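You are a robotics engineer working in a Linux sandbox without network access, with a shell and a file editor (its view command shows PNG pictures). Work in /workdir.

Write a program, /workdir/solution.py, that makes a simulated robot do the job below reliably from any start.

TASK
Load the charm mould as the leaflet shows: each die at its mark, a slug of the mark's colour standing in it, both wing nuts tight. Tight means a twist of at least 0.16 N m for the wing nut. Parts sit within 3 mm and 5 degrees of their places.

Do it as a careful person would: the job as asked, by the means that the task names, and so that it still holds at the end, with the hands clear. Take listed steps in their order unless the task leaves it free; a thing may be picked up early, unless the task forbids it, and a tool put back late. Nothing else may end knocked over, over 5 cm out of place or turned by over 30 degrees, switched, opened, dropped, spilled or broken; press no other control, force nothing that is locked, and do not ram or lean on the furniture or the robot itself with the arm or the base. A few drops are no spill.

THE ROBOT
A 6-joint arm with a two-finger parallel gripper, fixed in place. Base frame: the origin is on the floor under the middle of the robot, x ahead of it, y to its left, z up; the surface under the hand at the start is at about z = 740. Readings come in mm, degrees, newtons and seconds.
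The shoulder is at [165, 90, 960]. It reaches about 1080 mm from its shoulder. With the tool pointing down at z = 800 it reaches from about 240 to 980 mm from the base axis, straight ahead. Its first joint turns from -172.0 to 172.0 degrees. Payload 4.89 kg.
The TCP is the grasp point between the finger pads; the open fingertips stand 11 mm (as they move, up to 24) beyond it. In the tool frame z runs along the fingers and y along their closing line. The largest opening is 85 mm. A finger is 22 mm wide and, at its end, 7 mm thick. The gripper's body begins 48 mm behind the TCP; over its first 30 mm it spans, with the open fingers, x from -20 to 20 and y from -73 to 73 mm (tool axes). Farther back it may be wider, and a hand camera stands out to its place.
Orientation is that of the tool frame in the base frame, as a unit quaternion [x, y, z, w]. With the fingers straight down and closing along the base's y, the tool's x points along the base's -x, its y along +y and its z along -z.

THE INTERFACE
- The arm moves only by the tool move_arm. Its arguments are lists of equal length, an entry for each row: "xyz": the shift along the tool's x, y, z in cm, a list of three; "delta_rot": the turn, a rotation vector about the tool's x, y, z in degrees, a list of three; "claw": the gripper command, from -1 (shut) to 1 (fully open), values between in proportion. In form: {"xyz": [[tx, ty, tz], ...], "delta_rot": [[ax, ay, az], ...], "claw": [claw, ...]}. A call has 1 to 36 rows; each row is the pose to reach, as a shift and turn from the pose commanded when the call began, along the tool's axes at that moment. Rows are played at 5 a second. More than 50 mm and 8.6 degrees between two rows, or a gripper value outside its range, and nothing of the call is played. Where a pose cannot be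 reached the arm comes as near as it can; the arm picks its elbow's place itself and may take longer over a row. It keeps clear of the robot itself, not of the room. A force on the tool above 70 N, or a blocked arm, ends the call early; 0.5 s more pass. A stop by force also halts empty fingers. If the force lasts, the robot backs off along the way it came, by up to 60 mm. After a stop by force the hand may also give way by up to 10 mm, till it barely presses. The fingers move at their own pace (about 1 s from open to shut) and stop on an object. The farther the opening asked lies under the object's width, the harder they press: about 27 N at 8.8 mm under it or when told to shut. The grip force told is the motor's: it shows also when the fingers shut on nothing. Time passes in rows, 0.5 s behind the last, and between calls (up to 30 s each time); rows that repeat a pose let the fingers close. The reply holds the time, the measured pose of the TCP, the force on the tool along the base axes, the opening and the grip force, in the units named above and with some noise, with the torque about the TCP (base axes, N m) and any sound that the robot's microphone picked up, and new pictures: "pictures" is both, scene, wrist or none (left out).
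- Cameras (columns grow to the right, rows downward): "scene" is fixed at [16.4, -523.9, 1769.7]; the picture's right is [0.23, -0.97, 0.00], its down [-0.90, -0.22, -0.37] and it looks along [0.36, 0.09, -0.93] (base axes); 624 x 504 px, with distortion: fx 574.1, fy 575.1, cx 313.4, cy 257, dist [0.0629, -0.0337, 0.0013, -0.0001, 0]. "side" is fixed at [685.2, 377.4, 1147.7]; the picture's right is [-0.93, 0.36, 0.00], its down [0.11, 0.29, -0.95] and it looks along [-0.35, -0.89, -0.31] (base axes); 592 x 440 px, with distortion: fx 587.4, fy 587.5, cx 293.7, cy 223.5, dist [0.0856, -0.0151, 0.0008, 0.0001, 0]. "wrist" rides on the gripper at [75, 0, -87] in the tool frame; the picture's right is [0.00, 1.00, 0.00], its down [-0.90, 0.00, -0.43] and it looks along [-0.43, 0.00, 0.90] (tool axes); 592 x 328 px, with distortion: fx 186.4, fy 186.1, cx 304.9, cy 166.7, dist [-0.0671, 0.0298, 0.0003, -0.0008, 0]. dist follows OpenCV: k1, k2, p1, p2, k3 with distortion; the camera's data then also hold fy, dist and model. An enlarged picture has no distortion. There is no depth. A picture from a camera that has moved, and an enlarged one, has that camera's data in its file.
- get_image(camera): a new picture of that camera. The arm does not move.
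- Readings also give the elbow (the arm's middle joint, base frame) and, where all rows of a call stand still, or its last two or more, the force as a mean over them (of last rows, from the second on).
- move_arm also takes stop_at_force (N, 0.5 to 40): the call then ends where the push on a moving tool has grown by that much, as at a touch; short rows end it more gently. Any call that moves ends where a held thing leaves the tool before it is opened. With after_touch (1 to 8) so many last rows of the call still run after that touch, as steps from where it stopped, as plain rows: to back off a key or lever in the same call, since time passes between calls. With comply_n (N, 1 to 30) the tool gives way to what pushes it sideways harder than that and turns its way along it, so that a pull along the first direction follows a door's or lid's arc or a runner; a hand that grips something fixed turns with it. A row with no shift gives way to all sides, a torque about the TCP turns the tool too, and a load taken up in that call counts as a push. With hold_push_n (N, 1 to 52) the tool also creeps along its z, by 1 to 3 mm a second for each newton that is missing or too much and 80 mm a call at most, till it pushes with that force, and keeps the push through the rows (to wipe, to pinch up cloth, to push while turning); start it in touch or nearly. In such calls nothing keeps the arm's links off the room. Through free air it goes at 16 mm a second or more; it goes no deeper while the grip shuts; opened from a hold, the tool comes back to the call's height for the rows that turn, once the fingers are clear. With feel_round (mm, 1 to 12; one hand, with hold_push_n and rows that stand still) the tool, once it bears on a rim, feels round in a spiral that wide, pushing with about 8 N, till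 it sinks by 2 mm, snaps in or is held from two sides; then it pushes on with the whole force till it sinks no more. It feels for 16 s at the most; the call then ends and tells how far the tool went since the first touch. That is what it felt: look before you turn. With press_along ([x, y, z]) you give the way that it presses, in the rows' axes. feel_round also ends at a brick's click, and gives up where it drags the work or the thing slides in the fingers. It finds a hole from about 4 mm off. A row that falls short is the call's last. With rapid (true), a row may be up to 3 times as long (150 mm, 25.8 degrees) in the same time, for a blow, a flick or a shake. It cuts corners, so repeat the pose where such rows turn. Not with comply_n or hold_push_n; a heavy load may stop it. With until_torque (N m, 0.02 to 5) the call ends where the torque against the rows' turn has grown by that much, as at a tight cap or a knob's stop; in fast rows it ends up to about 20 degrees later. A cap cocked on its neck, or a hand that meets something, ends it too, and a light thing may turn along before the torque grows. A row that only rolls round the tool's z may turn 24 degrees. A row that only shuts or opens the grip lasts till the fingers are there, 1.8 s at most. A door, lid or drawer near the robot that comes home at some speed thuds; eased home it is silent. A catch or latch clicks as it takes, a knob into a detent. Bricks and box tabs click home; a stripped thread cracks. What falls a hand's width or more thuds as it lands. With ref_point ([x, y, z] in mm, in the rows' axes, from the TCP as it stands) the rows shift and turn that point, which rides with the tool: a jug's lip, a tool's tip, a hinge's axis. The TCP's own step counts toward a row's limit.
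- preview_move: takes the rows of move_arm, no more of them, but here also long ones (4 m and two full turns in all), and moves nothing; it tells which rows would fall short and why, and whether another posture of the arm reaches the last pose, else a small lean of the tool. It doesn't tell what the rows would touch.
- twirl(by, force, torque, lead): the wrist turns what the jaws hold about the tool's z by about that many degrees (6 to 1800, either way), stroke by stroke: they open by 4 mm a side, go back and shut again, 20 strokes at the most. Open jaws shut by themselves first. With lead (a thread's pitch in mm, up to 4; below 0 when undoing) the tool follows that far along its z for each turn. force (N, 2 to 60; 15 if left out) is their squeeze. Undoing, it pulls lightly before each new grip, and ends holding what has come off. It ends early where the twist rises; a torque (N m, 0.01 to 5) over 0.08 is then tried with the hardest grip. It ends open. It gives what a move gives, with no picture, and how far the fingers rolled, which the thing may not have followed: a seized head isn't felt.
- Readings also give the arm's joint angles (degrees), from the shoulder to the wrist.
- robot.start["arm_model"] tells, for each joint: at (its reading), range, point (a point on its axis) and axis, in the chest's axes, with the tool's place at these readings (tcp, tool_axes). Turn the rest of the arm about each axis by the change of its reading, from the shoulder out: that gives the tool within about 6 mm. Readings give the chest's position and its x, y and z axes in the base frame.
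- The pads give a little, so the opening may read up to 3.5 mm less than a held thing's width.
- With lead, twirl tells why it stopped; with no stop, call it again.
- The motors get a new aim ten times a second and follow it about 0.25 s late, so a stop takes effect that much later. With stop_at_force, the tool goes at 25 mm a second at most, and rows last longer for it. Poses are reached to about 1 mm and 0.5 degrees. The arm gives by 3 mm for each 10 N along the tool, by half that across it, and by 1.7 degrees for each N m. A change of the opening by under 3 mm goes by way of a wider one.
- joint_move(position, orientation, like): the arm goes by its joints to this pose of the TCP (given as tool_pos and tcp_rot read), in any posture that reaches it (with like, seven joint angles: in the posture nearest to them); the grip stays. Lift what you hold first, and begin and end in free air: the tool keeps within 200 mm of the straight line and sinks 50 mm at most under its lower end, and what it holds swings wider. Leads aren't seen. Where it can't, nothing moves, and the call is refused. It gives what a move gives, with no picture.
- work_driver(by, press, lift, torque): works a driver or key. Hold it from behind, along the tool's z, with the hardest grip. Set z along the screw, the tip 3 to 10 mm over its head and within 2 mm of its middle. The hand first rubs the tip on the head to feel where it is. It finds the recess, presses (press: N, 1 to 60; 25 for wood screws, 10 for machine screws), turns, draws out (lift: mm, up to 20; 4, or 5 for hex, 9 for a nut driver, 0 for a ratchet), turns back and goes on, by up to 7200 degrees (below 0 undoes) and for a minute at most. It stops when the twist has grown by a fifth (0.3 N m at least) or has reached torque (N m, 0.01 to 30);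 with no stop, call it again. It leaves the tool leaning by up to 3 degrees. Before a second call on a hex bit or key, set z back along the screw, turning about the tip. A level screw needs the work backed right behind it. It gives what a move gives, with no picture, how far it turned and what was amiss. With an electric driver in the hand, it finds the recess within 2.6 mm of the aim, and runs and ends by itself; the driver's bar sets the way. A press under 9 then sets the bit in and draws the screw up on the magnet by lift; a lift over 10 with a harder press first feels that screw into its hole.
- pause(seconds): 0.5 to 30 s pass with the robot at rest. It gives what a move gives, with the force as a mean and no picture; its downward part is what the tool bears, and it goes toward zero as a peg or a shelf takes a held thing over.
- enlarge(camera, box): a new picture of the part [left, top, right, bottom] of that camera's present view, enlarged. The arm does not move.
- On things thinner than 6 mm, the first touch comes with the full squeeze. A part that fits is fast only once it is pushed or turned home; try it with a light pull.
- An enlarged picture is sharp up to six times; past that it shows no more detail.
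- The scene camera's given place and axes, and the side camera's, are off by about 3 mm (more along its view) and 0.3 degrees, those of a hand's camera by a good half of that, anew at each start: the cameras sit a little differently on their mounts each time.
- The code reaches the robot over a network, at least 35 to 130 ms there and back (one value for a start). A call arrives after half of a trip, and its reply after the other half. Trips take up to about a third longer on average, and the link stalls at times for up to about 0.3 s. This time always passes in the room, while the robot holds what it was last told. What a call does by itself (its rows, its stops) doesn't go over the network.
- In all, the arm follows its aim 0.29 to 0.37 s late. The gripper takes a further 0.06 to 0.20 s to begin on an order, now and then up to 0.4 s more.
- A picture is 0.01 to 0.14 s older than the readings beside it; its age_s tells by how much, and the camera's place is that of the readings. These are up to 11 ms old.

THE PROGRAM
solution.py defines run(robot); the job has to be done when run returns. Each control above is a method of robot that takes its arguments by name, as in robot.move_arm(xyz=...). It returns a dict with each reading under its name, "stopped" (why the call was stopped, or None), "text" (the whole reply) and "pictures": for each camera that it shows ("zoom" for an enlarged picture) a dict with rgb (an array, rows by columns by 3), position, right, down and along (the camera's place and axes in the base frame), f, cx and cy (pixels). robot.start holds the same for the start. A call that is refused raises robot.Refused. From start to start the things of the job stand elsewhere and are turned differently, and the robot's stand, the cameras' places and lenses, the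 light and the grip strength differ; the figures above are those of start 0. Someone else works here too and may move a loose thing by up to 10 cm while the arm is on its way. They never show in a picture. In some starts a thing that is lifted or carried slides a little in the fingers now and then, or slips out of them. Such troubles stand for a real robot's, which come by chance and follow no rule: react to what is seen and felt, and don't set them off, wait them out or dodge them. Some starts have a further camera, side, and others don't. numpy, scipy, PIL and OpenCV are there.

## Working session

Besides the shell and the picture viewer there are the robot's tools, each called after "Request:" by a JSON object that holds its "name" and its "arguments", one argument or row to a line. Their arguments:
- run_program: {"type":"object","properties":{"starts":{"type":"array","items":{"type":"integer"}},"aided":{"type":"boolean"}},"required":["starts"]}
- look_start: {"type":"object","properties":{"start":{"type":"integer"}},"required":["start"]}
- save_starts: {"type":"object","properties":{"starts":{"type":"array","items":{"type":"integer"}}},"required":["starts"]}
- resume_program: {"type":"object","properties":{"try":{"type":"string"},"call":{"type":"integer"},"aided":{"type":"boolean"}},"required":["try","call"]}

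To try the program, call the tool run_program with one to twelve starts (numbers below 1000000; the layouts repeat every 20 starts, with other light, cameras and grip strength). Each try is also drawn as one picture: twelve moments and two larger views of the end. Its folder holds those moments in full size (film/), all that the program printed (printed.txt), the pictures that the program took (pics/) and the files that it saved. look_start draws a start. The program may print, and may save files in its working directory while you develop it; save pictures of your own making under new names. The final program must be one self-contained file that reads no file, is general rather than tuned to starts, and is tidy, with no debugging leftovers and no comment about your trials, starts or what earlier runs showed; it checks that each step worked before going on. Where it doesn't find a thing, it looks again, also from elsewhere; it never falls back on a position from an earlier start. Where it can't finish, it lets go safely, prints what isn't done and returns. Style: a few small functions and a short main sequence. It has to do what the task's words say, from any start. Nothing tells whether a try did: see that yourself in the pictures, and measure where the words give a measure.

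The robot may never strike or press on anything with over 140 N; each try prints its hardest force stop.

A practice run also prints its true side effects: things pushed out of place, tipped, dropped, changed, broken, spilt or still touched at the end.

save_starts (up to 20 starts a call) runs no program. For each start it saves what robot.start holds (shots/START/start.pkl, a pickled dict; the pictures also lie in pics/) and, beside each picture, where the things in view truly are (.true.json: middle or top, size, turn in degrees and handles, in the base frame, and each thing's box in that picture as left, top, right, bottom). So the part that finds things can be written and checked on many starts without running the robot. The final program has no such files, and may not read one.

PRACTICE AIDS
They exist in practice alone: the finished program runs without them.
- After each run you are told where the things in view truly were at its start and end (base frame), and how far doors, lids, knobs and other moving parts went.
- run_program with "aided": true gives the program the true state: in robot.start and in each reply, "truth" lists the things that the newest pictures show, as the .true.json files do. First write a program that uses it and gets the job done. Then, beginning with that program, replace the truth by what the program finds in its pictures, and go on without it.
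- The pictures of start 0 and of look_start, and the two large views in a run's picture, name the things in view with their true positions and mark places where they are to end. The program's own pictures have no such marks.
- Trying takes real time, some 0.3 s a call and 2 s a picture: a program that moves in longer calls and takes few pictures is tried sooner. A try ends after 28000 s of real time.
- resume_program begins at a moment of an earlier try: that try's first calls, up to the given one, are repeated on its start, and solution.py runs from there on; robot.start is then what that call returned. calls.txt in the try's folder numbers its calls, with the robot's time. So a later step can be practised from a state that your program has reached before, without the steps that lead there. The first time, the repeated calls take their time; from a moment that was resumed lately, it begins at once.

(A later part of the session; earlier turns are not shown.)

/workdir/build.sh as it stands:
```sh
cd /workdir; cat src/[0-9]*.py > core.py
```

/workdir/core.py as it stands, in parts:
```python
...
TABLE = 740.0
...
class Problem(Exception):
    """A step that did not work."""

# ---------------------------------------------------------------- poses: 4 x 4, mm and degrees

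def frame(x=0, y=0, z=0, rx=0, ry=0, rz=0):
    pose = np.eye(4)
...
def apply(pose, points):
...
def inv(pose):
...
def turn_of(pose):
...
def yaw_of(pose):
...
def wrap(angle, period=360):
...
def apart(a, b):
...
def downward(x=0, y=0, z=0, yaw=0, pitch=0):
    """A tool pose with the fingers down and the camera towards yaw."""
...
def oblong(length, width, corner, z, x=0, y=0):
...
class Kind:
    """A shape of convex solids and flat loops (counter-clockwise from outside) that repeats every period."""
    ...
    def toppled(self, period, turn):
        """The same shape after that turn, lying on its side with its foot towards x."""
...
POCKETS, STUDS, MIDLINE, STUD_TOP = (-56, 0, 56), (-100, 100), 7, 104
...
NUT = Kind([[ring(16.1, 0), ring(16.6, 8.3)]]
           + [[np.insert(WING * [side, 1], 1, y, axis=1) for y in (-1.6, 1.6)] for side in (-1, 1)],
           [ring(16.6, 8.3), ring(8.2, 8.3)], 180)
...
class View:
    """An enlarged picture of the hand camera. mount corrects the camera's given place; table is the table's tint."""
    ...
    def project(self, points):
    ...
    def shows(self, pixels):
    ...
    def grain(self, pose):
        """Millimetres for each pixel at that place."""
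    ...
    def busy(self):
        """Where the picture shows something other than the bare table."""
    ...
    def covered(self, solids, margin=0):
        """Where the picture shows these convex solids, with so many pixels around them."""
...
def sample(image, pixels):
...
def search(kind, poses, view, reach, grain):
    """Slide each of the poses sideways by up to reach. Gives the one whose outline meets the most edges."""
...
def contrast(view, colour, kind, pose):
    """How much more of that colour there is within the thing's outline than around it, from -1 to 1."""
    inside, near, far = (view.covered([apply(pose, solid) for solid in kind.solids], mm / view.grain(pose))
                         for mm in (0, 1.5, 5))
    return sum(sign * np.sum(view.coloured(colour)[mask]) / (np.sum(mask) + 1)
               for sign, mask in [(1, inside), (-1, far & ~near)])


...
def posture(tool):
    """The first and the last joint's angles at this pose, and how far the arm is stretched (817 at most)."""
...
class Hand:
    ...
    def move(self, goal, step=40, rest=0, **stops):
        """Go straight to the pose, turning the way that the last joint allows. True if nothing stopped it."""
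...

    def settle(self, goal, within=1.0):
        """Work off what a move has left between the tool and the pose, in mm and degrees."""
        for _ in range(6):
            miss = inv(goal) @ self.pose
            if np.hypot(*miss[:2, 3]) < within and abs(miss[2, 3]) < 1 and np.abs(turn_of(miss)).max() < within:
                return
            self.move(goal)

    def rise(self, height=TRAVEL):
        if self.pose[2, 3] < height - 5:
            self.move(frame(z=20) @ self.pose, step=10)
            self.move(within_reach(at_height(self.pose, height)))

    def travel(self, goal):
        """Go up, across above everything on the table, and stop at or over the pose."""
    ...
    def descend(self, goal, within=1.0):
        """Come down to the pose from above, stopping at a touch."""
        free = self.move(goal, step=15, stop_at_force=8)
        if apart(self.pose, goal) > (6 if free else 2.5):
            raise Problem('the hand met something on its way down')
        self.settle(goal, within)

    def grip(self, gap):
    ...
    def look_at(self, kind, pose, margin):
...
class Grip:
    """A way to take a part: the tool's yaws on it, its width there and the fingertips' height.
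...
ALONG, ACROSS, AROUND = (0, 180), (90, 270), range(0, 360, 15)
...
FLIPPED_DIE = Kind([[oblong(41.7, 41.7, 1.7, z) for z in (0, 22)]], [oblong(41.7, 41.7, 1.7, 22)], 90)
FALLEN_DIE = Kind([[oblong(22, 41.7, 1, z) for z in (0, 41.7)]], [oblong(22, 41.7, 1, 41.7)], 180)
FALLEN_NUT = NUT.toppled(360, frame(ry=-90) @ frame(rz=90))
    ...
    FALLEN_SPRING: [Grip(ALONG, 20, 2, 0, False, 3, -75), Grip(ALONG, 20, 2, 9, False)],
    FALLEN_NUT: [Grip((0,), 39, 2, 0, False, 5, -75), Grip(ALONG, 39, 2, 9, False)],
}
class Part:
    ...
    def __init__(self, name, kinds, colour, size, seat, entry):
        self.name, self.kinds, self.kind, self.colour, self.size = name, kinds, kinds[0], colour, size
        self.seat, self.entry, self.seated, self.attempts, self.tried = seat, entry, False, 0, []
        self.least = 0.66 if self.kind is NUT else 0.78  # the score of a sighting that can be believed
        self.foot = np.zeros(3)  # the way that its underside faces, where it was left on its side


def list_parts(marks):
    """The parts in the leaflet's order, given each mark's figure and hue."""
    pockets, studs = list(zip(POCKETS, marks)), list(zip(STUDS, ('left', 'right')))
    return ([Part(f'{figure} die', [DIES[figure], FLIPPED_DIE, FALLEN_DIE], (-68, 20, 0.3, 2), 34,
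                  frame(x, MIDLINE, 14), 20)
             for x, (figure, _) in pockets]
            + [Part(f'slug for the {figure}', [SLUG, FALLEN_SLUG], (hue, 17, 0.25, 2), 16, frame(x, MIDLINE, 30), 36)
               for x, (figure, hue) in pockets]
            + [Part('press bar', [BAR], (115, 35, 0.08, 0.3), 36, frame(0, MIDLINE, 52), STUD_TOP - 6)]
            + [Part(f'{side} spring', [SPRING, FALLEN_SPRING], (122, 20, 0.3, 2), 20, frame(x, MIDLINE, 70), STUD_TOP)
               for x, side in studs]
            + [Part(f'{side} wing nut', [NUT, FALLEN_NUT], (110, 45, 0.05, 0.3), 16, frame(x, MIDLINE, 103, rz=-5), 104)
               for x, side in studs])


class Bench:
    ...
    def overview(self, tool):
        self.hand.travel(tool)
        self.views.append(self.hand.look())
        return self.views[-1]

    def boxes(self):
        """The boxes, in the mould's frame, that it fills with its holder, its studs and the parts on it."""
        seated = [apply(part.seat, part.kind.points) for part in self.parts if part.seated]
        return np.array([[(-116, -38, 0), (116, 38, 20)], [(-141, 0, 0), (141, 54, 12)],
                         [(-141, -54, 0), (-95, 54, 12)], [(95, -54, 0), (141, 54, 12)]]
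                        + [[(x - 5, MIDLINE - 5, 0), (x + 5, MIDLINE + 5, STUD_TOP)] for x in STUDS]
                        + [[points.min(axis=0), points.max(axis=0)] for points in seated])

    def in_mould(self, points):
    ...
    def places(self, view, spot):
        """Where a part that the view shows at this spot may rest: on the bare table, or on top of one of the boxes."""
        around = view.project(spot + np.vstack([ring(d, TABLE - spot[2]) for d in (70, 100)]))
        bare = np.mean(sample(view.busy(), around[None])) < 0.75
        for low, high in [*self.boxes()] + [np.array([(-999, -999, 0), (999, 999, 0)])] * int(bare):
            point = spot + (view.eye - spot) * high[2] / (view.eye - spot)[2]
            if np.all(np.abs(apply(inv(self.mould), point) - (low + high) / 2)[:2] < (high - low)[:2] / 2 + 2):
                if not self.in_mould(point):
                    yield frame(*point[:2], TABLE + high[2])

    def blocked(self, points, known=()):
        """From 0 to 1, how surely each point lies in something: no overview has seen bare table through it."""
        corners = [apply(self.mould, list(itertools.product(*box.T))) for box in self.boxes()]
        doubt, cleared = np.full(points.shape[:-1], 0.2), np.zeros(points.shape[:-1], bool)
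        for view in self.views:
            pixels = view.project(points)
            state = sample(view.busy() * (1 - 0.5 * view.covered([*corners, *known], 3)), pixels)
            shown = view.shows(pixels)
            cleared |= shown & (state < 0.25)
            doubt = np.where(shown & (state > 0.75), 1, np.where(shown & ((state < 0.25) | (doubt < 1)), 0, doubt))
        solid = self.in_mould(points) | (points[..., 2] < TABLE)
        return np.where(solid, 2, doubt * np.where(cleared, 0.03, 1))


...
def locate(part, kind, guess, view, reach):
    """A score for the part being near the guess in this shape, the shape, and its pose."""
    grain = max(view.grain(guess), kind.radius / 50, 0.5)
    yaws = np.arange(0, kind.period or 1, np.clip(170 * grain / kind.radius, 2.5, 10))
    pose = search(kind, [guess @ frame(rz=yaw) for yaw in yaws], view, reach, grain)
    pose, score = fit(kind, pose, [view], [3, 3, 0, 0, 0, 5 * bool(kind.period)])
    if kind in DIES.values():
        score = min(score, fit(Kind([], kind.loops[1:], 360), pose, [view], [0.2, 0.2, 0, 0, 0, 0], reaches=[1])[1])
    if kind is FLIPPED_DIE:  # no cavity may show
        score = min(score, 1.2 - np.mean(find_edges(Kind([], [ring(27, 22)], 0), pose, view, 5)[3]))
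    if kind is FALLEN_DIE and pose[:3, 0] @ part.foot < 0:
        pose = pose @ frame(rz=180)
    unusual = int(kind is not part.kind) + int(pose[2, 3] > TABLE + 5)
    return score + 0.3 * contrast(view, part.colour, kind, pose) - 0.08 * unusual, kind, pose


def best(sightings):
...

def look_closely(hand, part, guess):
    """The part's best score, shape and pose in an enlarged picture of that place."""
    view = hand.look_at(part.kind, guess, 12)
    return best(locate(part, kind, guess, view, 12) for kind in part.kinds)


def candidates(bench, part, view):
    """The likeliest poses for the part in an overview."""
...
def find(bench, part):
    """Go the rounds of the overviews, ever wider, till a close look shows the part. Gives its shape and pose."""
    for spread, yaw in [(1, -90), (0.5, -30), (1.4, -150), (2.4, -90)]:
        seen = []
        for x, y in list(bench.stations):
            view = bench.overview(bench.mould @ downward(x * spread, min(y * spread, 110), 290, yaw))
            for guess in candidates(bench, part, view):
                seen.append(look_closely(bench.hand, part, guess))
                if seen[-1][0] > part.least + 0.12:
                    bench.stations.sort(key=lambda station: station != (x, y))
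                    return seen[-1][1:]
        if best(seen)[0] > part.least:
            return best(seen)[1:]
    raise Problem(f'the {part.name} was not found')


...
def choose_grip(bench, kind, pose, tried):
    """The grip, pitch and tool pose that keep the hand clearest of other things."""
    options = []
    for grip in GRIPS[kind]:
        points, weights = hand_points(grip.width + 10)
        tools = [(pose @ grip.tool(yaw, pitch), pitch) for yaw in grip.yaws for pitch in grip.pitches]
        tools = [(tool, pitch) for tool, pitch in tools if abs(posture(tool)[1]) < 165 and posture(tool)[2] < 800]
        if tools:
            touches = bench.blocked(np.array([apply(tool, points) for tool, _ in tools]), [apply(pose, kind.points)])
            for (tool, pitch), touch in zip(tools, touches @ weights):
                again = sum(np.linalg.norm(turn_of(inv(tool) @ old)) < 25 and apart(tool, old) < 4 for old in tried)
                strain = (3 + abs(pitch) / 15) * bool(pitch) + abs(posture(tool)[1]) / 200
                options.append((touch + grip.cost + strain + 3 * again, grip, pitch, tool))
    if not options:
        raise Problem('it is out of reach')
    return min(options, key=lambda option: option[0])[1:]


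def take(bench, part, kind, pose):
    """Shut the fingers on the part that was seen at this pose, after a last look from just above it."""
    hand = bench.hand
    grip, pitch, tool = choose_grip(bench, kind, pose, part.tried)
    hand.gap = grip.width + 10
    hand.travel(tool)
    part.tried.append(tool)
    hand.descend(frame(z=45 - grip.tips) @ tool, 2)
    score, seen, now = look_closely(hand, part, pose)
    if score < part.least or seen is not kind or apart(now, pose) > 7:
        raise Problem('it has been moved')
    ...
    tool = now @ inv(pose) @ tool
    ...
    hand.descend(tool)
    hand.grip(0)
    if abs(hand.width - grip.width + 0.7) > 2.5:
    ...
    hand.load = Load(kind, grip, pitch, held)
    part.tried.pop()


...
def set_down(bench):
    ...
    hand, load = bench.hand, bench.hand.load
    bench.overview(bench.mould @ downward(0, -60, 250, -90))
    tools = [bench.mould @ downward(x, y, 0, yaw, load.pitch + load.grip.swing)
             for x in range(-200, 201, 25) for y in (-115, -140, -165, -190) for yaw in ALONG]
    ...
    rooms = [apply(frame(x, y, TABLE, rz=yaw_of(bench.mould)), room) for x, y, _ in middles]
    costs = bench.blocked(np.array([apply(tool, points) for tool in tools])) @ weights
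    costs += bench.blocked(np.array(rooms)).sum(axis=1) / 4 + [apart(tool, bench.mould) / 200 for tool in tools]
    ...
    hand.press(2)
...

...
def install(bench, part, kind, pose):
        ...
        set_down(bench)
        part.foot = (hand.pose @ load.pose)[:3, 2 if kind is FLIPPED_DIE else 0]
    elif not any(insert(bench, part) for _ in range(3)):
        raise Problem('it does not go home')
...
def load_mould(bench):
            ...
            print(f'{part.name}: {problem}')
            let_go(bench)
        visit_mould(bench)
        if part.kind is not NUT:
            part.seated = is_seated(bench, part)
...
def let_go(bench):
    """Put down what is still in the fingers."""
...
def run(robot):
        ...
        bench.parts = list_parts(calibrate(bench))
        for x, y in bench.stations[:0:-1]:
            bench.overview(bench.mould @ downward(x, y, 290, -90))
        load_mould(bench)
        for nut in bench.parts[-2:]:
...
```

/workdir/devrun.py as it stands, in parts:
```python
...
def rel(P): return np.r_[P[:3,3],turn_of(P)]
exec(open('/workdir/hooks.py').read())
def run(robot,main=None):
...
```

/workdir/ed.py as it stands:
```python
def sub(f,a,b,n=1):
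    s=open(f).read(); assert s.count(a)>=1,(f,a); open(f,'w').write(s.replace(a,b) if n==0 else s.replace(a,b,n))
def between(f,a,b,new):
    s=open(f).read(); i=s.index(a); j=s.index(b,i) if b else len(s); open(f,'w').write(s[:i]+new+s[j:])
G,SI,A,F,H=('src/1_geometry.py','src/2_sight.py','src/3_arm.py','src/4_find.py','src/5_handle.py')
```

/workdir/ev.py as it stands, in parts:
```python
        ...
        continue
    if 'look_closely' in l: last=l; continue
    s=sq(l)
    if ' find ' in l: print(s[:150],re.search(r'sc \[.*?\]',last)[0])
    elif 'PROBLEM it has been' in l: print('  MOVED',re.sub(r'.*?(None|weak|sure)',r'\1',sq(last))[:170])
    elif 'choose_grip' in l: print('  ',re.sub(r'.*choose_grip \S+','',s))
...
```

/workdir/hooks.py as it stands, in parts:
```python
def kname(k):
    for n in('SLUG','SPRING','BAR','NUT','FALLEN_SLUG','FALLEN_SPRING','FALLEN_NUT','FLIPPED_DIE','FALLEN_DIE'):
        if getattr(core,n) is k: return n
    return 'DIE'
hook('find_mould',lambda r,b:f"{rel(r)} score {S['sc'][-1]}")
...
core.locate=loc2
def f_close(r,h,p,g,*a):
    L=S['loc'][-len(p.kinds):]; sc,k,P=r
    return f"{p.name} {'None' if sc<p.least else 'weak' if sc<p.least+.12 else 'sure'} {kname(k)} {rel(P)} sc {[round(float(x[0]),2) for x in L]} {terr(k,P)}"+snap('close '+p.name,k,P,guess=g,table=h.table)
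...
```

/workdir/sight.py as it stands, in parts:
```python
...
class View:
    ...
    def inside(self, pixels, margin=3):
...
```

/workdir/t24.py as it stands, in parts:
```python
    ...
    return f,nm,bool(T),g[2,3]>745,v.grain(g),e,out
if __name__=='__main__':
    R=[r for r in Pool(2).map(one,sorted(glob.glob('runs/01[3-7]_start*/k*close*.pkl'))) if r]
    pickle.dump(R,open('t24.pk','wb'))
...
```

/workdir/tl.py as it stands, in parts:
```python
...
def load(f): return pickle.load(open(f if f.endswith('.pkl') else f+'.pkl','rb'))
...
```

View /workdir/runs/018_start83/film.png

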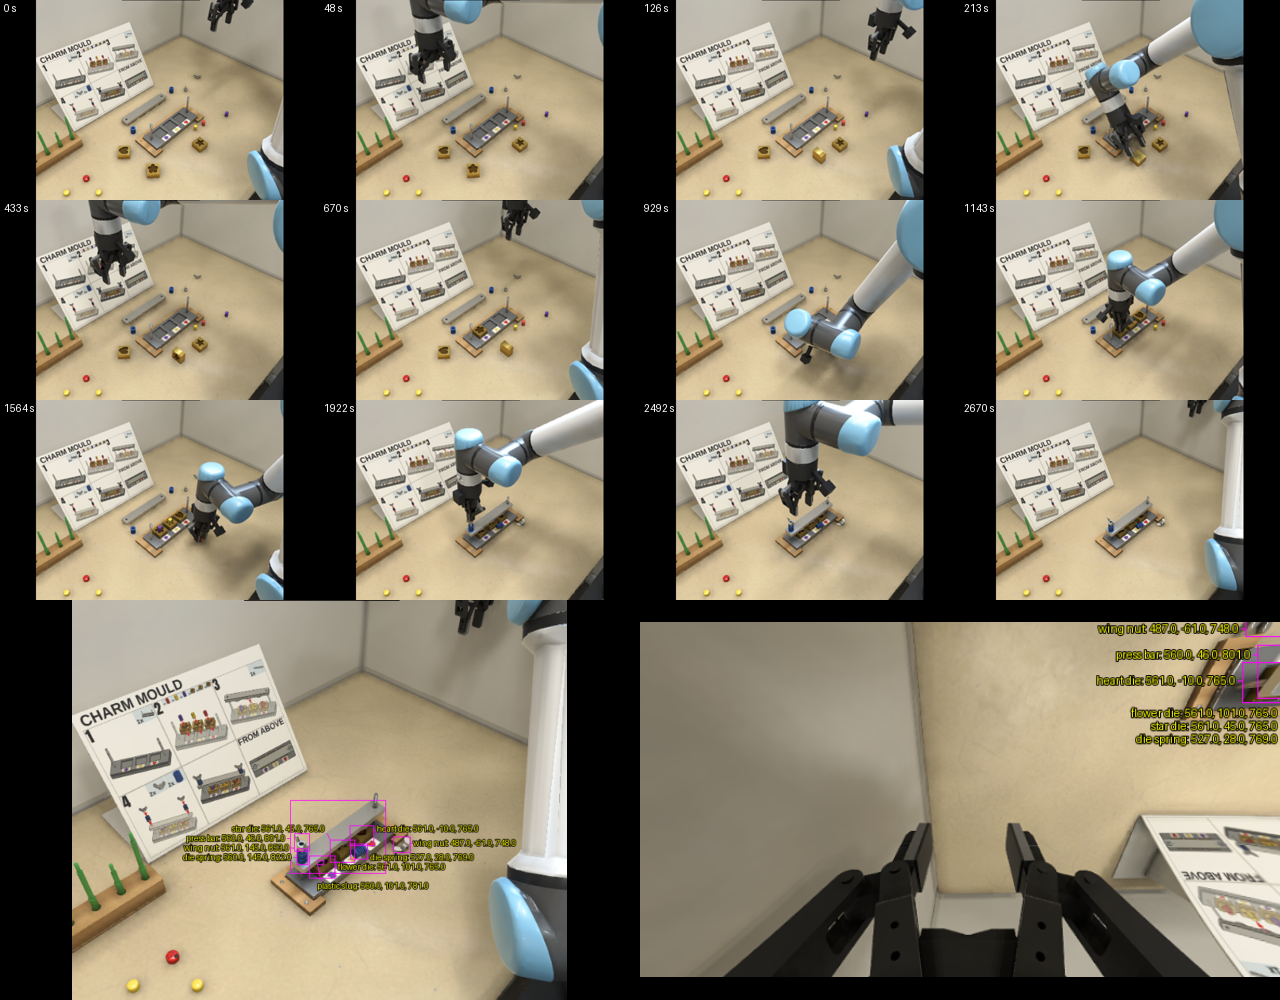

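```bash
cd /workdir && python3 - <<'EOF'
from ed import *
# arm
between(A,'    def settle(','    def rise(','''    def settle(self, goal, within=1.0):
        """Work off what a move has left between the tool and the pose, in mm and degrees."""
        for _ in range(6):
            miss = inv(goal) @ self.pose
            there = np.hypot(*miss[:2, 3]) < within and abs(miss[2, 3]) < 1 and np.abs(turn_of(miss)).max() < within
            if there or not self.move(goal, stop_at_force=8):
                return

''')
sub(A,'''            raise Problem('the hand met something on its way down')
        self.settle(goal, within)''','''            raise Problem('the hand met something on its way down')
        if free:
            self.settle(goal, within)''')
# sight
sub(SI,'''    inside, near, far = (view.covered([apply(pose, solid) for solid in kind.solids], mm / view.grain(pose))
                         for mm in (0, 1.5, 5))
    return sum(sign * np.sum(view.coloured(colour)[mask]) / (np.sum(mask) + 1)
               for sign, mask in [(1, inside), (-1, far & ~near)])
''','''    inside, near, far = (view.covered([apply(pose, solid) for solid in kind.solids], mm / view.grain(pose))
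                         for mm in (0, 1.5, 5))
    coloured, glare, around = view.coloured(colour) > 0, view.light.max(axis=2) > np.log(255), far & ~near
    return np.sum((coloured | glare) & inside) / (inside.sum() + 1) - np.sum(coloured & around) / (around.sum() + 1)
''')
# find
between(F,'FALLEN_DIE = ','GRIPS = ','''FALLEN_DIE = Kind([[oblong(21.6, 42, 0.5, z) for z in (0.5, 41.4)]],  # a groove runs nearer to its top
                  [oblong(14.8, 42, 0.5, 41.6, 3.4), oblong(6, 42, 0.5, 41.6, -7.8)], 360)
FALLEN_NUTS = [NUT.toppled(360, frame(ry=-90) @ frame(rz=90 + roll)) for roll in (0, -17, 17)]
''')
sub(F,"    FALLEN_NUT: [Grip((0,), 39, 2, 0, False, 5, -75), Grip(ALONG, 39, 2, 9, False)],","    **{nut: [Grip((0,), 38, 1, 0, False, 5, -75), Grip(ALONG, 38, 1, 9, False)] for nut in FALLEN_NUTS},")
sub(F,"[NUT, FALLEN_NUT]","[NUT, *FALLEN_NUTS]")
sub(F,"        self.foot = np.zeros(3)  # the way that its underside faces, where it was left on its side\n","")
sub(F,'''    if kind is FALLEN_DIE and pose[:3, 0] @ part.foot < 0:
        pose = pose @ frame(rz=180)
''','')
sub(F,"(122, 20, 0.3, 2)","(122, 20, 0.55, 3)")
sub(F,'''    def boxes(self):''','''    def survey(self):
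        """Look the table over afresh."""
        self.views = []
        for x, y in self.stations[::-1]:
            self.overview(self.mould @ downward(x, y, 290, -90))

    def boxes(self):''')
sub(F,"[[(x - 5, MIDLINE - 5, 0), (x + 5, MIDLINE + 5, STUD_TOP)] for x in STUDS]","[[(x - 9, MIDLINE - 9, 0), (x + 9, MIDLINE + 9, STUD_TOP)] for x in STUDS]")
sub(F,"                if not self.in_mould(point):\n","                if high[2] < 75 and not self.in_mould(point):\n")
between(F,'    def blocked(','\n\n# ------','''    def clutter(self, points, weights, known=()):
        """How badly each set of points lies in things: in the mould, or where no overview shows bare table behind."""
        corners = [apply(self.mould, list(itertools.product(*box.T))) for box in self.boxes()]
        doubt, cleared = np.full(points.shape[:-1], 0.2), np.zeros(points.shape[:-1], bool)
        for view in self.views:
            pixels = view.project(points)
            state = sample(view.busy() * (1 - 0.5 * view.covered([*corners, *known], 3)), pixels)
            shown = view.shows(pixels)
            cleared |= shown & (state < 0.25)
            doubt = np.where(shown & (state > 0.75), 1, np.where(shown & ((state < 0.25) | (doubt < 1)), 0, doubt))
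        solid = self.in_mould(points) | (points[..., 2] < TABLE - 1)
        return np.sum(np.where(solid, 0.6, weights * doubt * np.where(cleared, 0.03, 1)), axis=1)
''')
sub(F,'''def look_closely(hand, part, guess):
    """The part's best score, shape and pose in an enlarged picture of that place."""
    view = hand.look_at(part.kind, guess, 12)
    return best(locate(part, kind, guess, view, 12) for kind in part.kinds)
''','''def look_closely(hand, part, kinds, guess):
    """The part's best score, shape and pose in an enlarged picture of that place."""
    view = hand.look_at(kinds[0], guess, 12)
    return best(locate(part, kind, guess, view, 12) for kind in kinds)
''')
between(F,'''    for spread, yaw in [(1, -90)''','''                if seen[-1]''','''    bench.hand.gap = 85
    for spread, yaw in [(1, -90), (0.5, -30), (1.3, -150), (1.3, None)]:
        seen = []
        for x, y in list(bench.stations):
            aim = (yaw, 0) if yaw else (np.degrees(np.arctan2(y, x)), 25)
            view = bench.overview(bench.mould @ downward(x * spread, min(y * spread, 110), 290, *aim))
            for guess in candidates(bench, part, view):
                seen.append(look_closely(bench.hand, part, part.kinds, guess))
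''')
# handle
sub(H,'''            touches = bench.blocked(np.array([apply(tool, points) for tool, _ in tools]), [apply(pose, kind.points)])
            for (tool, pitch), touch in zip(tools, touches @ weights):''','''            hands = np.array([apply(tool, points) for tool, _ in tools])
            for (tool, pitch), touch in zip(tools, bench.clutter(hands, weights, [apply(pose, kind.points)])):''')
between(H,'''    score, seen, now = look''','''    hand.grip(0)''','''    score, _, now = look_closely(hand, part, [kind], pose)
    twist = wrap(yaw_of(now) - yaw_of(pose), kind.period) if kind.period else 0
    if score < part.least - 0.08 or apart(now, pose) > 7 or abs(twist) > 30:
        raise Problem('it is not where it was seen')
    now = frame(*now[:3, 3], rz=yaw_of(pose) + twist)
    tool = now @ inv(pose) @ tool
    hand.descend(frame(z=kind.height + 4 - grip.tips) @ tool)
    hand.descend(tool)
''')
sub(H,"hand.descend(frame(z=45 - grip.tips) @ tool, 2)","hand.descend(frame(z=kind.height + 23 - grip.tips) @ tool, 2)")
sub(H,"    part.tried.pop()","    part.tried.clear()")
sub(H,"    bench.overview(bench.mould @ downward(0, -60, 250, -90))\n","")
between(H,"    costs = bench.blocked","    hand.travel(tool)\n    hand.descend(frame(z=16)",'''    costs = bench.clutter(np.array([apply(tool, points) for tool in tools]), weights) + bench.clutter(np.array(rooms), 0.2)
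    tool = tools[np.argmin(costs + [(apart(tool, hand.pose) / 2 + abs(posture(tool)[1])) / 200 for tool in tools])]
''')
sub(H,"        part.foot = (hand.pose @ load.pose)[:3, 2 if kind is FLIPPED_DIE else 0]\n","")
sub(H,"            let_go(bench)\n","            let_go(bench)\n            bench.survey()\n")
sub(H,'''        for x, y in bench.stations[:0:-1]:
            bench.overview(bench.mould @ downward(x, y, 290, -90))
''','''        bench.survey()
''')
sub('hooks.py',"'FALLEN_NUT','FLIPPED_DIE','FALLEN_DIE'):","'FLIPPED_DIE','FALLEN_DIE'):")
sub('hooks.py',"    return 'DIE'","    return 'FALLEN_NUT%d'%FALLEN_NUTS.index(k) if k in FALLEN_NUTS else 'DIE'")
sub('hooks.py',"def f_close(r,h,p,g,*a):\n    L=S['loc'][-len(p.kinds):]","def f_close(r,h,p,ks,g,*a):\n    L=S['loc'][-len(ks):]")
sub('ev.py',"PROBLEM it has been","PROBLEM it is not where")
sub('ev.py',"    if 'look_closely' in l: last=l; continue","    if 'look_closely' in l:\n        last=l\n        if 'None' not in l: good=l\n        continue")
sub('ev.py',"re.search(r'sc \\[.*?\\]',last)[0]","re.search(r'sc \\[.*?\\]',good)[0]")
sub('ev.py',"last=''","last=good='sc []'")
EOF
sh build.sh; cat > t27.py <<'EOF'
"scores of all shapes on the close-ups of the drop runs"
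from tl import *
import collections,sys
from multiprocessing import Pool
def one(f):
    n=f.split('/')[-1]; D=load(f); nm=[k for k in('slug','spring','nut','die','bar') if k in n][0]
    p=[p for p in list_parts([('flower',75),('star',-85),('heart',8)]) if p.name.replace(' ','_') in n][0]
    g=frame(*D['pose'][:3,3]); v=View(D['pic'],D['mount'],D['table'])
    T=[t for t in D['truth'] if (' die' if nm=='die' else nm) in t['name'] and np.linalg.norm(t['centre'][:2]-g[:2,3])<8 and abs(t['centre'][2]-g[2,3]-13)<12]
    st='false' if not T else 'other' if nm=='die' and T[0]['name']!=p.name and T[0]['tilt']<10 else {0:'up',1:'side',2:'flip' if nm in('die','nut') else 'up'}[round(T[0]['tilt']/90)]
    R=[locate(p,k,g,v,12) for k in p.kinds]
    return f,nm,st,bool(g[2,3]>745),[r[0] for r in R],[yaw_of(r[2]) for r in R],v.grain(g)
if __name__=='__main__':
    fs=sorted(sum((glob.glob(d+'/k*close*.pkl') for d in sys.argv[1:]),[]))
    R=Pool(2).map(one,fs); pickle.dump(R,open('t27.pk','wb')); G=collections.defaultdict(list)
    for f,nm,st,up,s,y,g in R: G[nm,st,up].append([s[0],max(s[1:2] if nm=='die' else s[1:] or [0]),s[2] if nm=='die' else 0])
    for k in sorted(G):
        r=np.array(G[k]); print(*k,len(r),*[np.percentile(r[:,i],[0,10,50,90,100]) for i in range(3) if r[:,i].any()])
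EOF
time OMP_NUM_THREADS=1 python3 t27.py runs/018_start*
```

```text
Still running in the background as job /tmp/bash_jobs.1000/780dbb078ddf (pid 4826).
```

```bash
cd /workdir; cat /tmp/bash_jobs.1000/780dbb078ddf/stdout | tail -60; cat /tmp/bash_jobs.1000/780dbb078ddf/rc; tail -5 /tmp/bash_jobs.1000/780dbb078ddf/stderr; wc -l src/*.py core.py
```

```text
  124 src/1_geometry.py
  215 src/2_sight.py
  156 src/3_arm.py
  241 src/4_find.py
  249 src/5_handle.py
  985 core.py
 1970 totalcat: /tmp/bash_jobs.1000/780dbb078ddf/rc: No such file or directory
```

```bash
cd /workdir; cat src/1_geometry.py src/2_sight.py
```

```text
"""Load the charm mould: dies, slugs, press bar, springs and wing nuts, all found with the hand camera."""
import itertools

import cv2
import numpy as np
from scipy.optimize import least_squares
from scipy.spatial.transform import Rotation

TABLE = 740.0
TRAVEL = TABLE + 185


class Problem(Exception):
    """A step that did not work."""


# ---------------------------------------------------------------- poses: 4 x 4, mm and degrees

def frame(x=0, y=0, z=0, rx=0, ry=0, rz=0):
    pose = np.eye(4)
    pose[:3, :3] = Rotation.from_rotvec([rx, ry, rz], degrees=True).as_matrix()
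    pose[:3, 3] = x, y, z
    return pose


def apply(pose, points):
    return np.asarray(points, float) @ pose[:3, :3].T + pose[:3, 3]


def inv(pose):
    return np.linalg.inv(pose)


def turn_of(pose):
    return Rotation.from_matrix(pose[:3, :3]).as_rotvec(degrees=True)


def yaw_of(pose):
    return np.degrees(np.arctan2(pose[1, 0], pose[0, 0]))


def wrap(angle, period=360):
    return (angle + period / 2) % period - period / 2


def apart(a, b):
    return np.linalg.norm(a[:3, 3] - b[:3, 3])


def at_height(pose, z):
    return frame(z=z - pose[2, 3]) @ pose


def downward(x=0, y=0, z=0, yaw=0, pitch=0):
    """A tool pose with the fingers down and the camera towards yaw."""
    return frame(x, y, z, rz=yaw) @ frame(rx=180) @ frame(ry=pitch)


# ---------------------------------------------------------------- the things' shapes, as a camera sees them

def polar(radii, z, x=0, y=0):
    a = np.linspace(0, 2 * np.pi, len(radii), endpoint=False)
    return np.column_stack([x + radii * np.cos(a), y + radii * np.sin(a), np.full(len(a), z)])


def ring(diameter, z, x=0, y=0):
    return polar(np.full(36, diameter / 2), z, x, y)


def oblong(length, width, corner, z, x=0, y=0):
    a = np.radians([q + k for q in (0, 90, 180, 270) for k in (1, 30, 60, 89)])
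    way = np.column_stack([np.cos(a), np.sin(a)])
    xy = np.sign(way) * [length / 2 - corner, width / 2 - corner] + corner * way + [x, y]
    return np.column_stack([xy, np.full(len(a), z)])


class Kind:
    """A shape of convex solids and flat loops (counter-clockwise from outside) that repeats every period."""

    def __init__(self, solids, loops, period):
        self.solids, self.loops, self.period = [np.vstack(s) for s in solids], loops, period
        self.points = np.vstack(self.solids + loops)
        self.height = self.points[:, 2].max()
        self.radius = np.hypot(*self.points[:, :2].T).max()

    def toppled(self, period, turn):
        """The same shape after that turn, lying on its side with its foot towards x."""
        points = apply(turn, self.points)
        turn = frame(-(points[:, 0].min() + points[:, 0].max()) / 2, 0, -points[:, 2].min()) @ turn
        foot = self.loops[0][::-1] * [1, 1, 0]
        return Kind([[apply(turn, s)] for s in self.solids], [apply(turn, k) for k in self.loops + [foot]], period)


FIGURES = {  # the radius of each die's cavity, every 6 degrees
    'flower': np.array([18.2, 18.2, 17.7, 16.7, 15.2, 13.1, 9.8, 13.0, 14.7, 15.9, 16.8, 17.3, 17.3, 17.1, 16.5,
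                        15.6, 14.3, 12.9, 9.7, 13.1, 14.9, 16.2, 17.0, 17.5, 17.5, 17.3, 16.6, 15.8, 14.4, 12.6,
                        9.4, 12.5, 14.1, 15.4, 16.1, 16.7, 17.0, 17.1, 16.8, 16.2, 14.9, 13.2, 9.8, 13.1, 14.5,
                        15.5, 16.1, 16.5, 16.6, 16.5, 16.2, 15.5, 14.4, 12.8, 9.9, 12.9, 14.9, 16.2, 17.3, 17.9]),
    'star': np.array([18.5, 16.0, 13.7, 11.7, 10.2, 9.5, 9.2, 9.3, 9.9, 11.1, 12.8, 15.2, 17.6, 15.1, 12.8,
                      11.1, 9.9, 9.3, 9.2, 9.5, 10.2, 11.5, 13.2, 15.6, 17.8, 15.4, 12.9, 11.2, 9.9, 9.1,
                      8.9, 9.1, 9.7, 10.9, 12.7, 15.0, 17.2, 14.9, 12.8, 11.3, 10.1, 9.5, 9.3, 9.4, 9.8,
                      11.0, 12.6, 14.5, 16.8, 14.5, 12.5, 10.8, 9.7, 9.1, 9.0, 9.3, 10.0, 11.3, 13.3, 15.8]),
    'heart': np.array([15.3, 15.5, 16.0, 16.5, 17.1, 17.6, 17.9, 18.0, 18.0, 17.6, 17.0, 15.9, 14.4, 11.9, 9.4,
                       8.4, 9.3, 12.2, 14.7, 16.4, 17.4, 17.9, 18.1, 18.0, 17.7, 17.1, 16.5, 15.9, 15.3, 14.9,
                       14.7, 14.6, 14.4, 14.3, 14.2, 14.3, 14.4, 14.6, 14.9, 15.2, 15.6, 16.2, 16.9, 17.6, 18.0,
                       17.9, 17.2, 16.3, 15.4, 14.8, 14.6, 14.5, 14.7, 14.8, 14.9, 14.9, 15.0, 15.0, 15.1, 15.2]),
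}
POCKETS, STUDS, MIDLINE, STUD_TOP = (-56, 0, 56), (-100, 100), 7, 104
MARKS = np.array([(x, -26.9, 20) for x in POCKETS])
WING = np.array([(5.9, 8.2), (11.4, 18.5), (16.4, 19.4), (18.5, 17.4), (19.4, 12.8), (12.3, 3.4), (8, 2.2)])

DIES = {name: Kind([[oblong(41.5, 41.5, 1.7, 0), oblong(41.7, 41.7, 1.7, 22)]],
                   [oblong(41.7, 41.7, 1.7, 22), polar(radii, 22)], 360) for name, radii in FIGURES.items()}
SLUG = Kind([[ring(12.6, 0), ring(13.75, 0.8), ring(13.75, 21.2), ring(12.6, 22)]], [ring(13.5, 21.7)], 0)
SPRING = Kind([[ring(19.7, 0), ring(19.9, 25)]], [ring(19.9, 25), ring(9.4, 25)], 0)
BAR = Kind([[oblong(227, 35.4, 3, 6), oblong(227, 35.4, 3, 18)]],
           [oblong(227, 35.4, 3, 18)] + [ring(8.3, 18, x) for x in STUDS], 180)
NUT = Kind([[ring(16.1, 0), ring(16.6, 8.3)]]
           + [[np.insert(WING * [side, 1], 1, y, axis=1) for y in (-1.6, 1.6)] for side in (-1, 1)],
           [ring(16.6, 8.3), ring(8.2, 8.3)], 180)
MOULD = Kind([], [oblong(231, 75, 3, 20)] + [oblong(45, 45, 1, 20, x, MIDLINE) for x in POCKETS]
             + [oblong(32, 19.6, 2, 20, x, y) for x, y, _ in MARKS], 360)


# ---------------------------------------------------------------- pictures

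def light_and_tint(picture):
    """The picture in logarithms, and its red and blue against its green as a complex number."""
    light = np.log(cv2.GaussianBlur(np.float32(picture['rgb']), (0, 0), 0.8) + 8)
    return light, (light[..., [0, 2]] - light[..., [1]]) @ [1, 1j]


def usual_tint(tint, guess):
    """The most frequent tint near the guess."""
    for spread in (0.12, 0.06, 0.04):
        near = tint[np.abs(tint - guess) < spread]
        guess = np.median(near.real) + 1j * np.median(near.imag) if len(near) > tint.size / 25 else guess
    return guess


class View:
    """An enlarged picture of the hand camera. mount corrects the camera's given place; table is the table's tint."""

    def __init__(self, picture, mount, table):
        self.given = np.eye(4)
        self.given[:3] = np.column_stack([picture[k] for k in ('right', 'down', 'along', 'position')])
        self.mount, self.f = mount, picture['f']
        self.centre = np.array([picture['cx'], picture['cy']]) - 0.5
        self.light, tint = light_and_tint(picture)
        self.size = np.array(tint.shape[::-1])
        tint -= usual_tint(tint[::4, ::4], table)
        plain = np.abs(tint) < 0.08
        sheen = cv2.blur(np.dstack([tint.real * plain, tint.imag * plain, plain + 0.02]), (61, 61))
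        self.tint = np.complex64(tint - sheen[..., :2] @ [1, 1j] / sheen[..., 2])

    @property
    def eye(self):
        return (self.given @ self.mount)[:3, 3]

    def project(self, points):
        seen = apply(inv(self.given @ self.mount), points)
        return self.centre + self.f * seen[..., :2] / np.maximum(seen[..., 2:], 1e-3)

    def shows(self, pixels):
        return np.all((pixels >= 2) & (pixels < self.size - 2), axis=-1)

    def grain(self, pose):
        """Millimetres for each pixel at that place."""
        return np.linalg.norm(self.eye - pose[:3, 3]) / self.f

    def coloured(self, colour):
        """Where the tint, counted from the table's, has this hue and strength."""
        hue, spread, least, most = colour
        return np.float32((np.abs(wrap(np.angle(self.tint, deg=True) - hue)) < spread)
                          & (np.abs(self.tint) > least) & (np.abs(self.tint) < most))

    def busy(self):
        """Where the picture shows something other than the bare table."""
        edges = cv2.morphologyEx(self.light[..., 1], cv2.MORPH_GRADIENT, np.ones((3, 3))) > 0.16
        return np.float32(edges | (np.abs(self.tint) > 0.06))

    def covered(self, solids, margin=0):
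        """Where the picture shows these convex solids, with so many pixels around them."""
        mask = np.zeros(self.tint.shape, np.uint8)
        for solid in solids:
            cv2.fillConvexPoly(mask, cv2.convexHull(np.int32(np.rint(np.clip(self.project(solid), -9999, 9999)))), 1)
        return cv2.dilate(mask, np.ones((2 * round(margin) + 1,) * 2)) > 0

    def flatten(self, image, plane, half, grain):
        """The image laid on the plane's xy out to half each way, what of it the view shows, and its scale."""
        steps = np.arange(-round(half / grain), round(half / grain) + 1) * grain
        pixels = self.project(apply(plane, np.dstack([*np.meshgrid(steps, steps), np.zeros((len(steps),) * 2)])))
        return sample(image, pixels), self.shows(pixels), steps


def sample(image, pixels):
    pixels = np.float32(np.clip(pixels, -9, 9999))
    return cv2.remap(image, pixels[..., 0], pixels[..., 1], cv2.INTER_LINEAR, borderMode=cv2.BORDER_REPLICATE)


def outline(kind, pose, view):
    """Points on the edges that the view should show, and the edges' directions, in the thing's frame."""
    def pixels(points):
        return np.float32(view.project(apply(pose, points)))

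    hulls = [s[cv2.convexHull(pixels(s), returnPoints=False)[:, 0]] for s in kind.solids]
    loops = [loop for loop in kind.loops if cv2.contourArea(pixels(loop), oriented=True) < 0]
    step, points, ways = max(0.8, kind.radius / 40), [], []
    for n, loop in enumerate(hulls + loops):
        way = np.roll(loop, -1, axis=0) - loop
        length = np.linalg.norm(way, axis=1) + 1e-9
        along = np.arange(step / 2, length.sum(), step)
        k = np.searchsorted(np.cumsum(length), along)
        at = loop[k] + way[k] * (1 - (np.cumsum(length)[k] - along) / length[k])[:, None]
        free = np.ones(len(at), bool)
        for m, hull in enumerate(hulls):
            if m != (n if n < len(hulls) else 0):
                corners = pixels(hull) @ [1, 1j]
                side = ((pixels(at) @ [1, 1j])[:, None] - corners) * np.conj(np.roll(corners, -1) - corners)
                free &= np.any(side.imag < 0, axis=1)
        points.append(at[free])
        ways.append((way / length[:, None])[k][free])
    return np.vstack(points), np.vstack(ways)


def find_edges(kind, pose, view, reach):
    """For each point of the outline: the best edge across it within reach, and how clear that edge is."""
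    points, ways = outline(kind, pose, view)
    at = view.project(apply(pose, points))
    way = view.project(apply(pose, points + 0.1 * ways)) - at
    way /= np.linalg.norm(way, axis=1, keepdims=True) + 1e-9
    across = way[:, ::-1] * [1, -1]
    span = max(reach / view.grain(pose), 2)
    steps = np.arange(-np.ceil(span) - 2, np.ceil(span) + 2.1, 0.5)
    line = at[:, None] + steps[:, None] * across[:, None]
    profile = np.mean([sample(view.light, line + k * way[:, None]) for k in (-1.5, 0, 1.5)], axis=0)
    slope, steps = np.linalg.norm(profile[:, 4:] - profile[:, :-4], axis=2), steps[2:-2]
    peak = np.pad((slope[:, 1:-1] >= slope[:, :-2]) & (slope[:, 1:-1] >= slope[:, 2:]), [(0, 0), (1, 1)])
    clear = peak * slope ** 2 / (slope ** 2 + 0.06 ** 2) * view.shows(at)[:, None]
    best = np.argmax(clear * slope ** 0.25 * np.exp(-(steps / span) ** 2), axis=1).clip(1, len(steps) - 2)
    rows = np.arange(len(at))
    before, top, after = (slope[rows, best + k] for k in (-1, 0, 1))
    shift = steps[best] + np.clip(0.25 * (after - before) / (2 * top - before - after + 1e-6), -0.5, 0.5)
    return points, at + shift[:, None] * across, across * view.grain(pose), clear[rows, best]


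def fit(kind, pose, views, freedom, axes=np.eye(4), reaches=(2.5, 1.5, 0.8, 0.6)):
    """Lay the outline on the pictures' edges, with so much freedom along and about the axes.

    Gives the pose and the share of the outline that is found.
    """
    pivot = axes.copy()
    pivot[:3, 3] = apply(pose, [0, 0, kind.height / 2])
    basis = np.diag(freedom)[:, np.flatnonzero(freedom)]

    def moved(x):
        return pivot @ frame(*basis @ x) @ inv(pivot) @ pose

    def misfit(x):
        return np.concatenate([np.sum((view.project(apply(moved(x), points)) - found) * across, axis=1)
                               for view, (points, found, across, _) in zip(views, edges)])

    x, grain = np.zeros(basis.shape[1]), np.mean([view.grain(pose) for view in views])
    for reach in reaches:
        edges = [find_edges(kind, moved(x), view, reach) for view in views]
        clear, error = np.concatenate([e[3] for e in edges]), misfit(x)
        slope = np.column_stack([misfit(x + 1e-3 * e) - error for e in np.eye(len(x))]) / 1e-3
        step, loose = np.zeros(len(x)), max(reach / 3, grain / 2)
        for _ in range(8):
            weight = clear / (1 + ((error + slope @ step) / loose) ** 2) / (3 * loose) ** 2
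            step = -np.linalg.solve(slope.T * weight @ slope + np.eye(len(x)), slope.T * weight @ error + x)
        x = x + step
    return moved(x), np.mean(clear * np.exp(-(misfit(x) / max(0.45, 0.8 * grain)) ** 2))


def search(kind, poses, view, reach, grain):
    """Slide each of the poses sideways by up to reach. Gives the one whose outline meets the most edges."""
    plane = frame(*apply(poses[0], [0, 0, kind.height]))
    eye, drawings = apply(inv(plane), view.eye), []
    for pose in poses:
        points, ways = outline(kind, pose, view)
        ends = apply(inv(plane) @ pose, [points, points + 0.1 * ways]) - eye
        ends = eye[:2] - ends[..., :2] * eye[2] / ends[..., 2:]
        drawings.append((np.rint(ends[0] / grain).astype(int), np.exp(2j * np.angle((ends[1] - ends[0]) @ [1, 1j]))))
    half = max(np.abs(cells).max() for cells, _ in drawings)
    soft = cv2.GaussianBlur(view.light, (0, 0), 0.5 * grain / view.grain(plane))
    flat, shown, steps = view.flatten(soft, plane, half * grain + reach, grain)
    slope = (cv2.Sobel(flat, -1, 0, 1) - 1j * cv2.Sobel(flat, -1, 1, 0)) / 4
    field = np.sum(slope ** 2, axis=2) / (np.sum(np.abs(slope) ** 2, axis=2) + 0.08 ** 2) * shown
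    field = cv2.GaussianBlur(np.float32(np.dstack([field.real, field.imag])), (0, 0), 0.8)
    found = []
    for pose, (cells, way) in zip(poses, drawings):
        pattern = np.zeros((2 * half + 1, 2 * half + 1, 2), np.float32)
        np.add.at(pattern, (cells[:, 1] + half, cells[:, 0] + half), np.column_stack([way.real, way.imag]) / len(way))
        _, top, _, (u, v) = cv2.minMaxLoc(cv2.matchTemplate(field, pattern, cv2.TM_CCORR))
        found.append((top, frame(steps[u + half], steps[v + half]) @ pose))
    return max(found, key=lambda f: f[0])[1]


def contrast(view, colour, kind, pose):
    """How much more of that colour there is within the thing's outline than around it, from -1 to 1."""
    inside, near, far = (view.covered([apply(pose, solid) for solid in kind.solids], mm / view.grain(pose))
                         for mm in (0, 1.5, 5))
    coloured, glare, around = view.coloured(colour) > 0, view.light.max(axis=2) > np.log(255), far & ~near
    return np.sum((coloured | glare) & inside) / (inside.sum() + 1) - np.sum(coloured & around) / (around.sum() + 1)


def blobs(view, colour, size, height, count):
    """The middles of the clearest patches of that colour and about that size, at this height."""
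    ahead = view.given[:3, 2] - 0.3 * view.given[:3, 1]
    plane = frame(*(view.eye + ahead * (height - view.eye[2]) / ahead[2]))
    flat, shown, steps = view.flatten(view.coloured(colour), plane, 1.2 * (view.eye[2] - height), 2)
    inner, outer = (cv2.GaussianBlur(flat * shown, (0, 0), k * size / 2) for k in (0.3, 0.8))
    score = inner - outer
    v, u = np.nonzero((score >= cv2.dilate(score, np.ones((size, size)))) & (score > 0.1))
    order = np.argsort(-score[v, u])[:count]
    return apply(plane, np.column_stack([steps[u], steps[v], 0 * u]))[order]


def read_mark(view, place):
    """The middle of the mark near that place in the picture, its figure and its hue; None if it isn't seen."""
    flat, shown, steps = view.flatten(view.light, place, 14, 0.2)
    light, middle = np.exp(flat).min(axis=2), len(steps) // 2
    ink = np.uint8(light < 0.55 * light[middle, middle] + 0.45 * np.percentile(light, 80))
    _, labels, stats, centres = cv2.connectedComponentsWithStats(ink)
    n = labels[middle, middle]
    if n == 0 or not 55 < stats[n, 4] * 0.2 ** 2 < 230 or not shown[labels == n].all():
        return None

    def overlap(name):
        scale = np.sqrt(stats[n, 4] * 0.2 ** 2 / np.pi / np.mean(FIGURES[name] ** 2))
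        drawn = cv2.fillPoly(np.zeros(ink.shape, np.uint8),
                             [np.int32(np.rint(polar(scale * FIGURES[name], 0)[:, :2] / 0.2 + centres[n]))], 1)
        return np.sum(drawn & (labels == n)) / np.sum(drawn | (labels == n))

    pixel = view.project(apply(place, [*(steps[0] + 0.2 * centres[n]), 0]))
    return pixel, max(FIGURES, key=overlap), np.angle(view.tint[round(pixel[1]), round(pixel[0])], deg=True)
```

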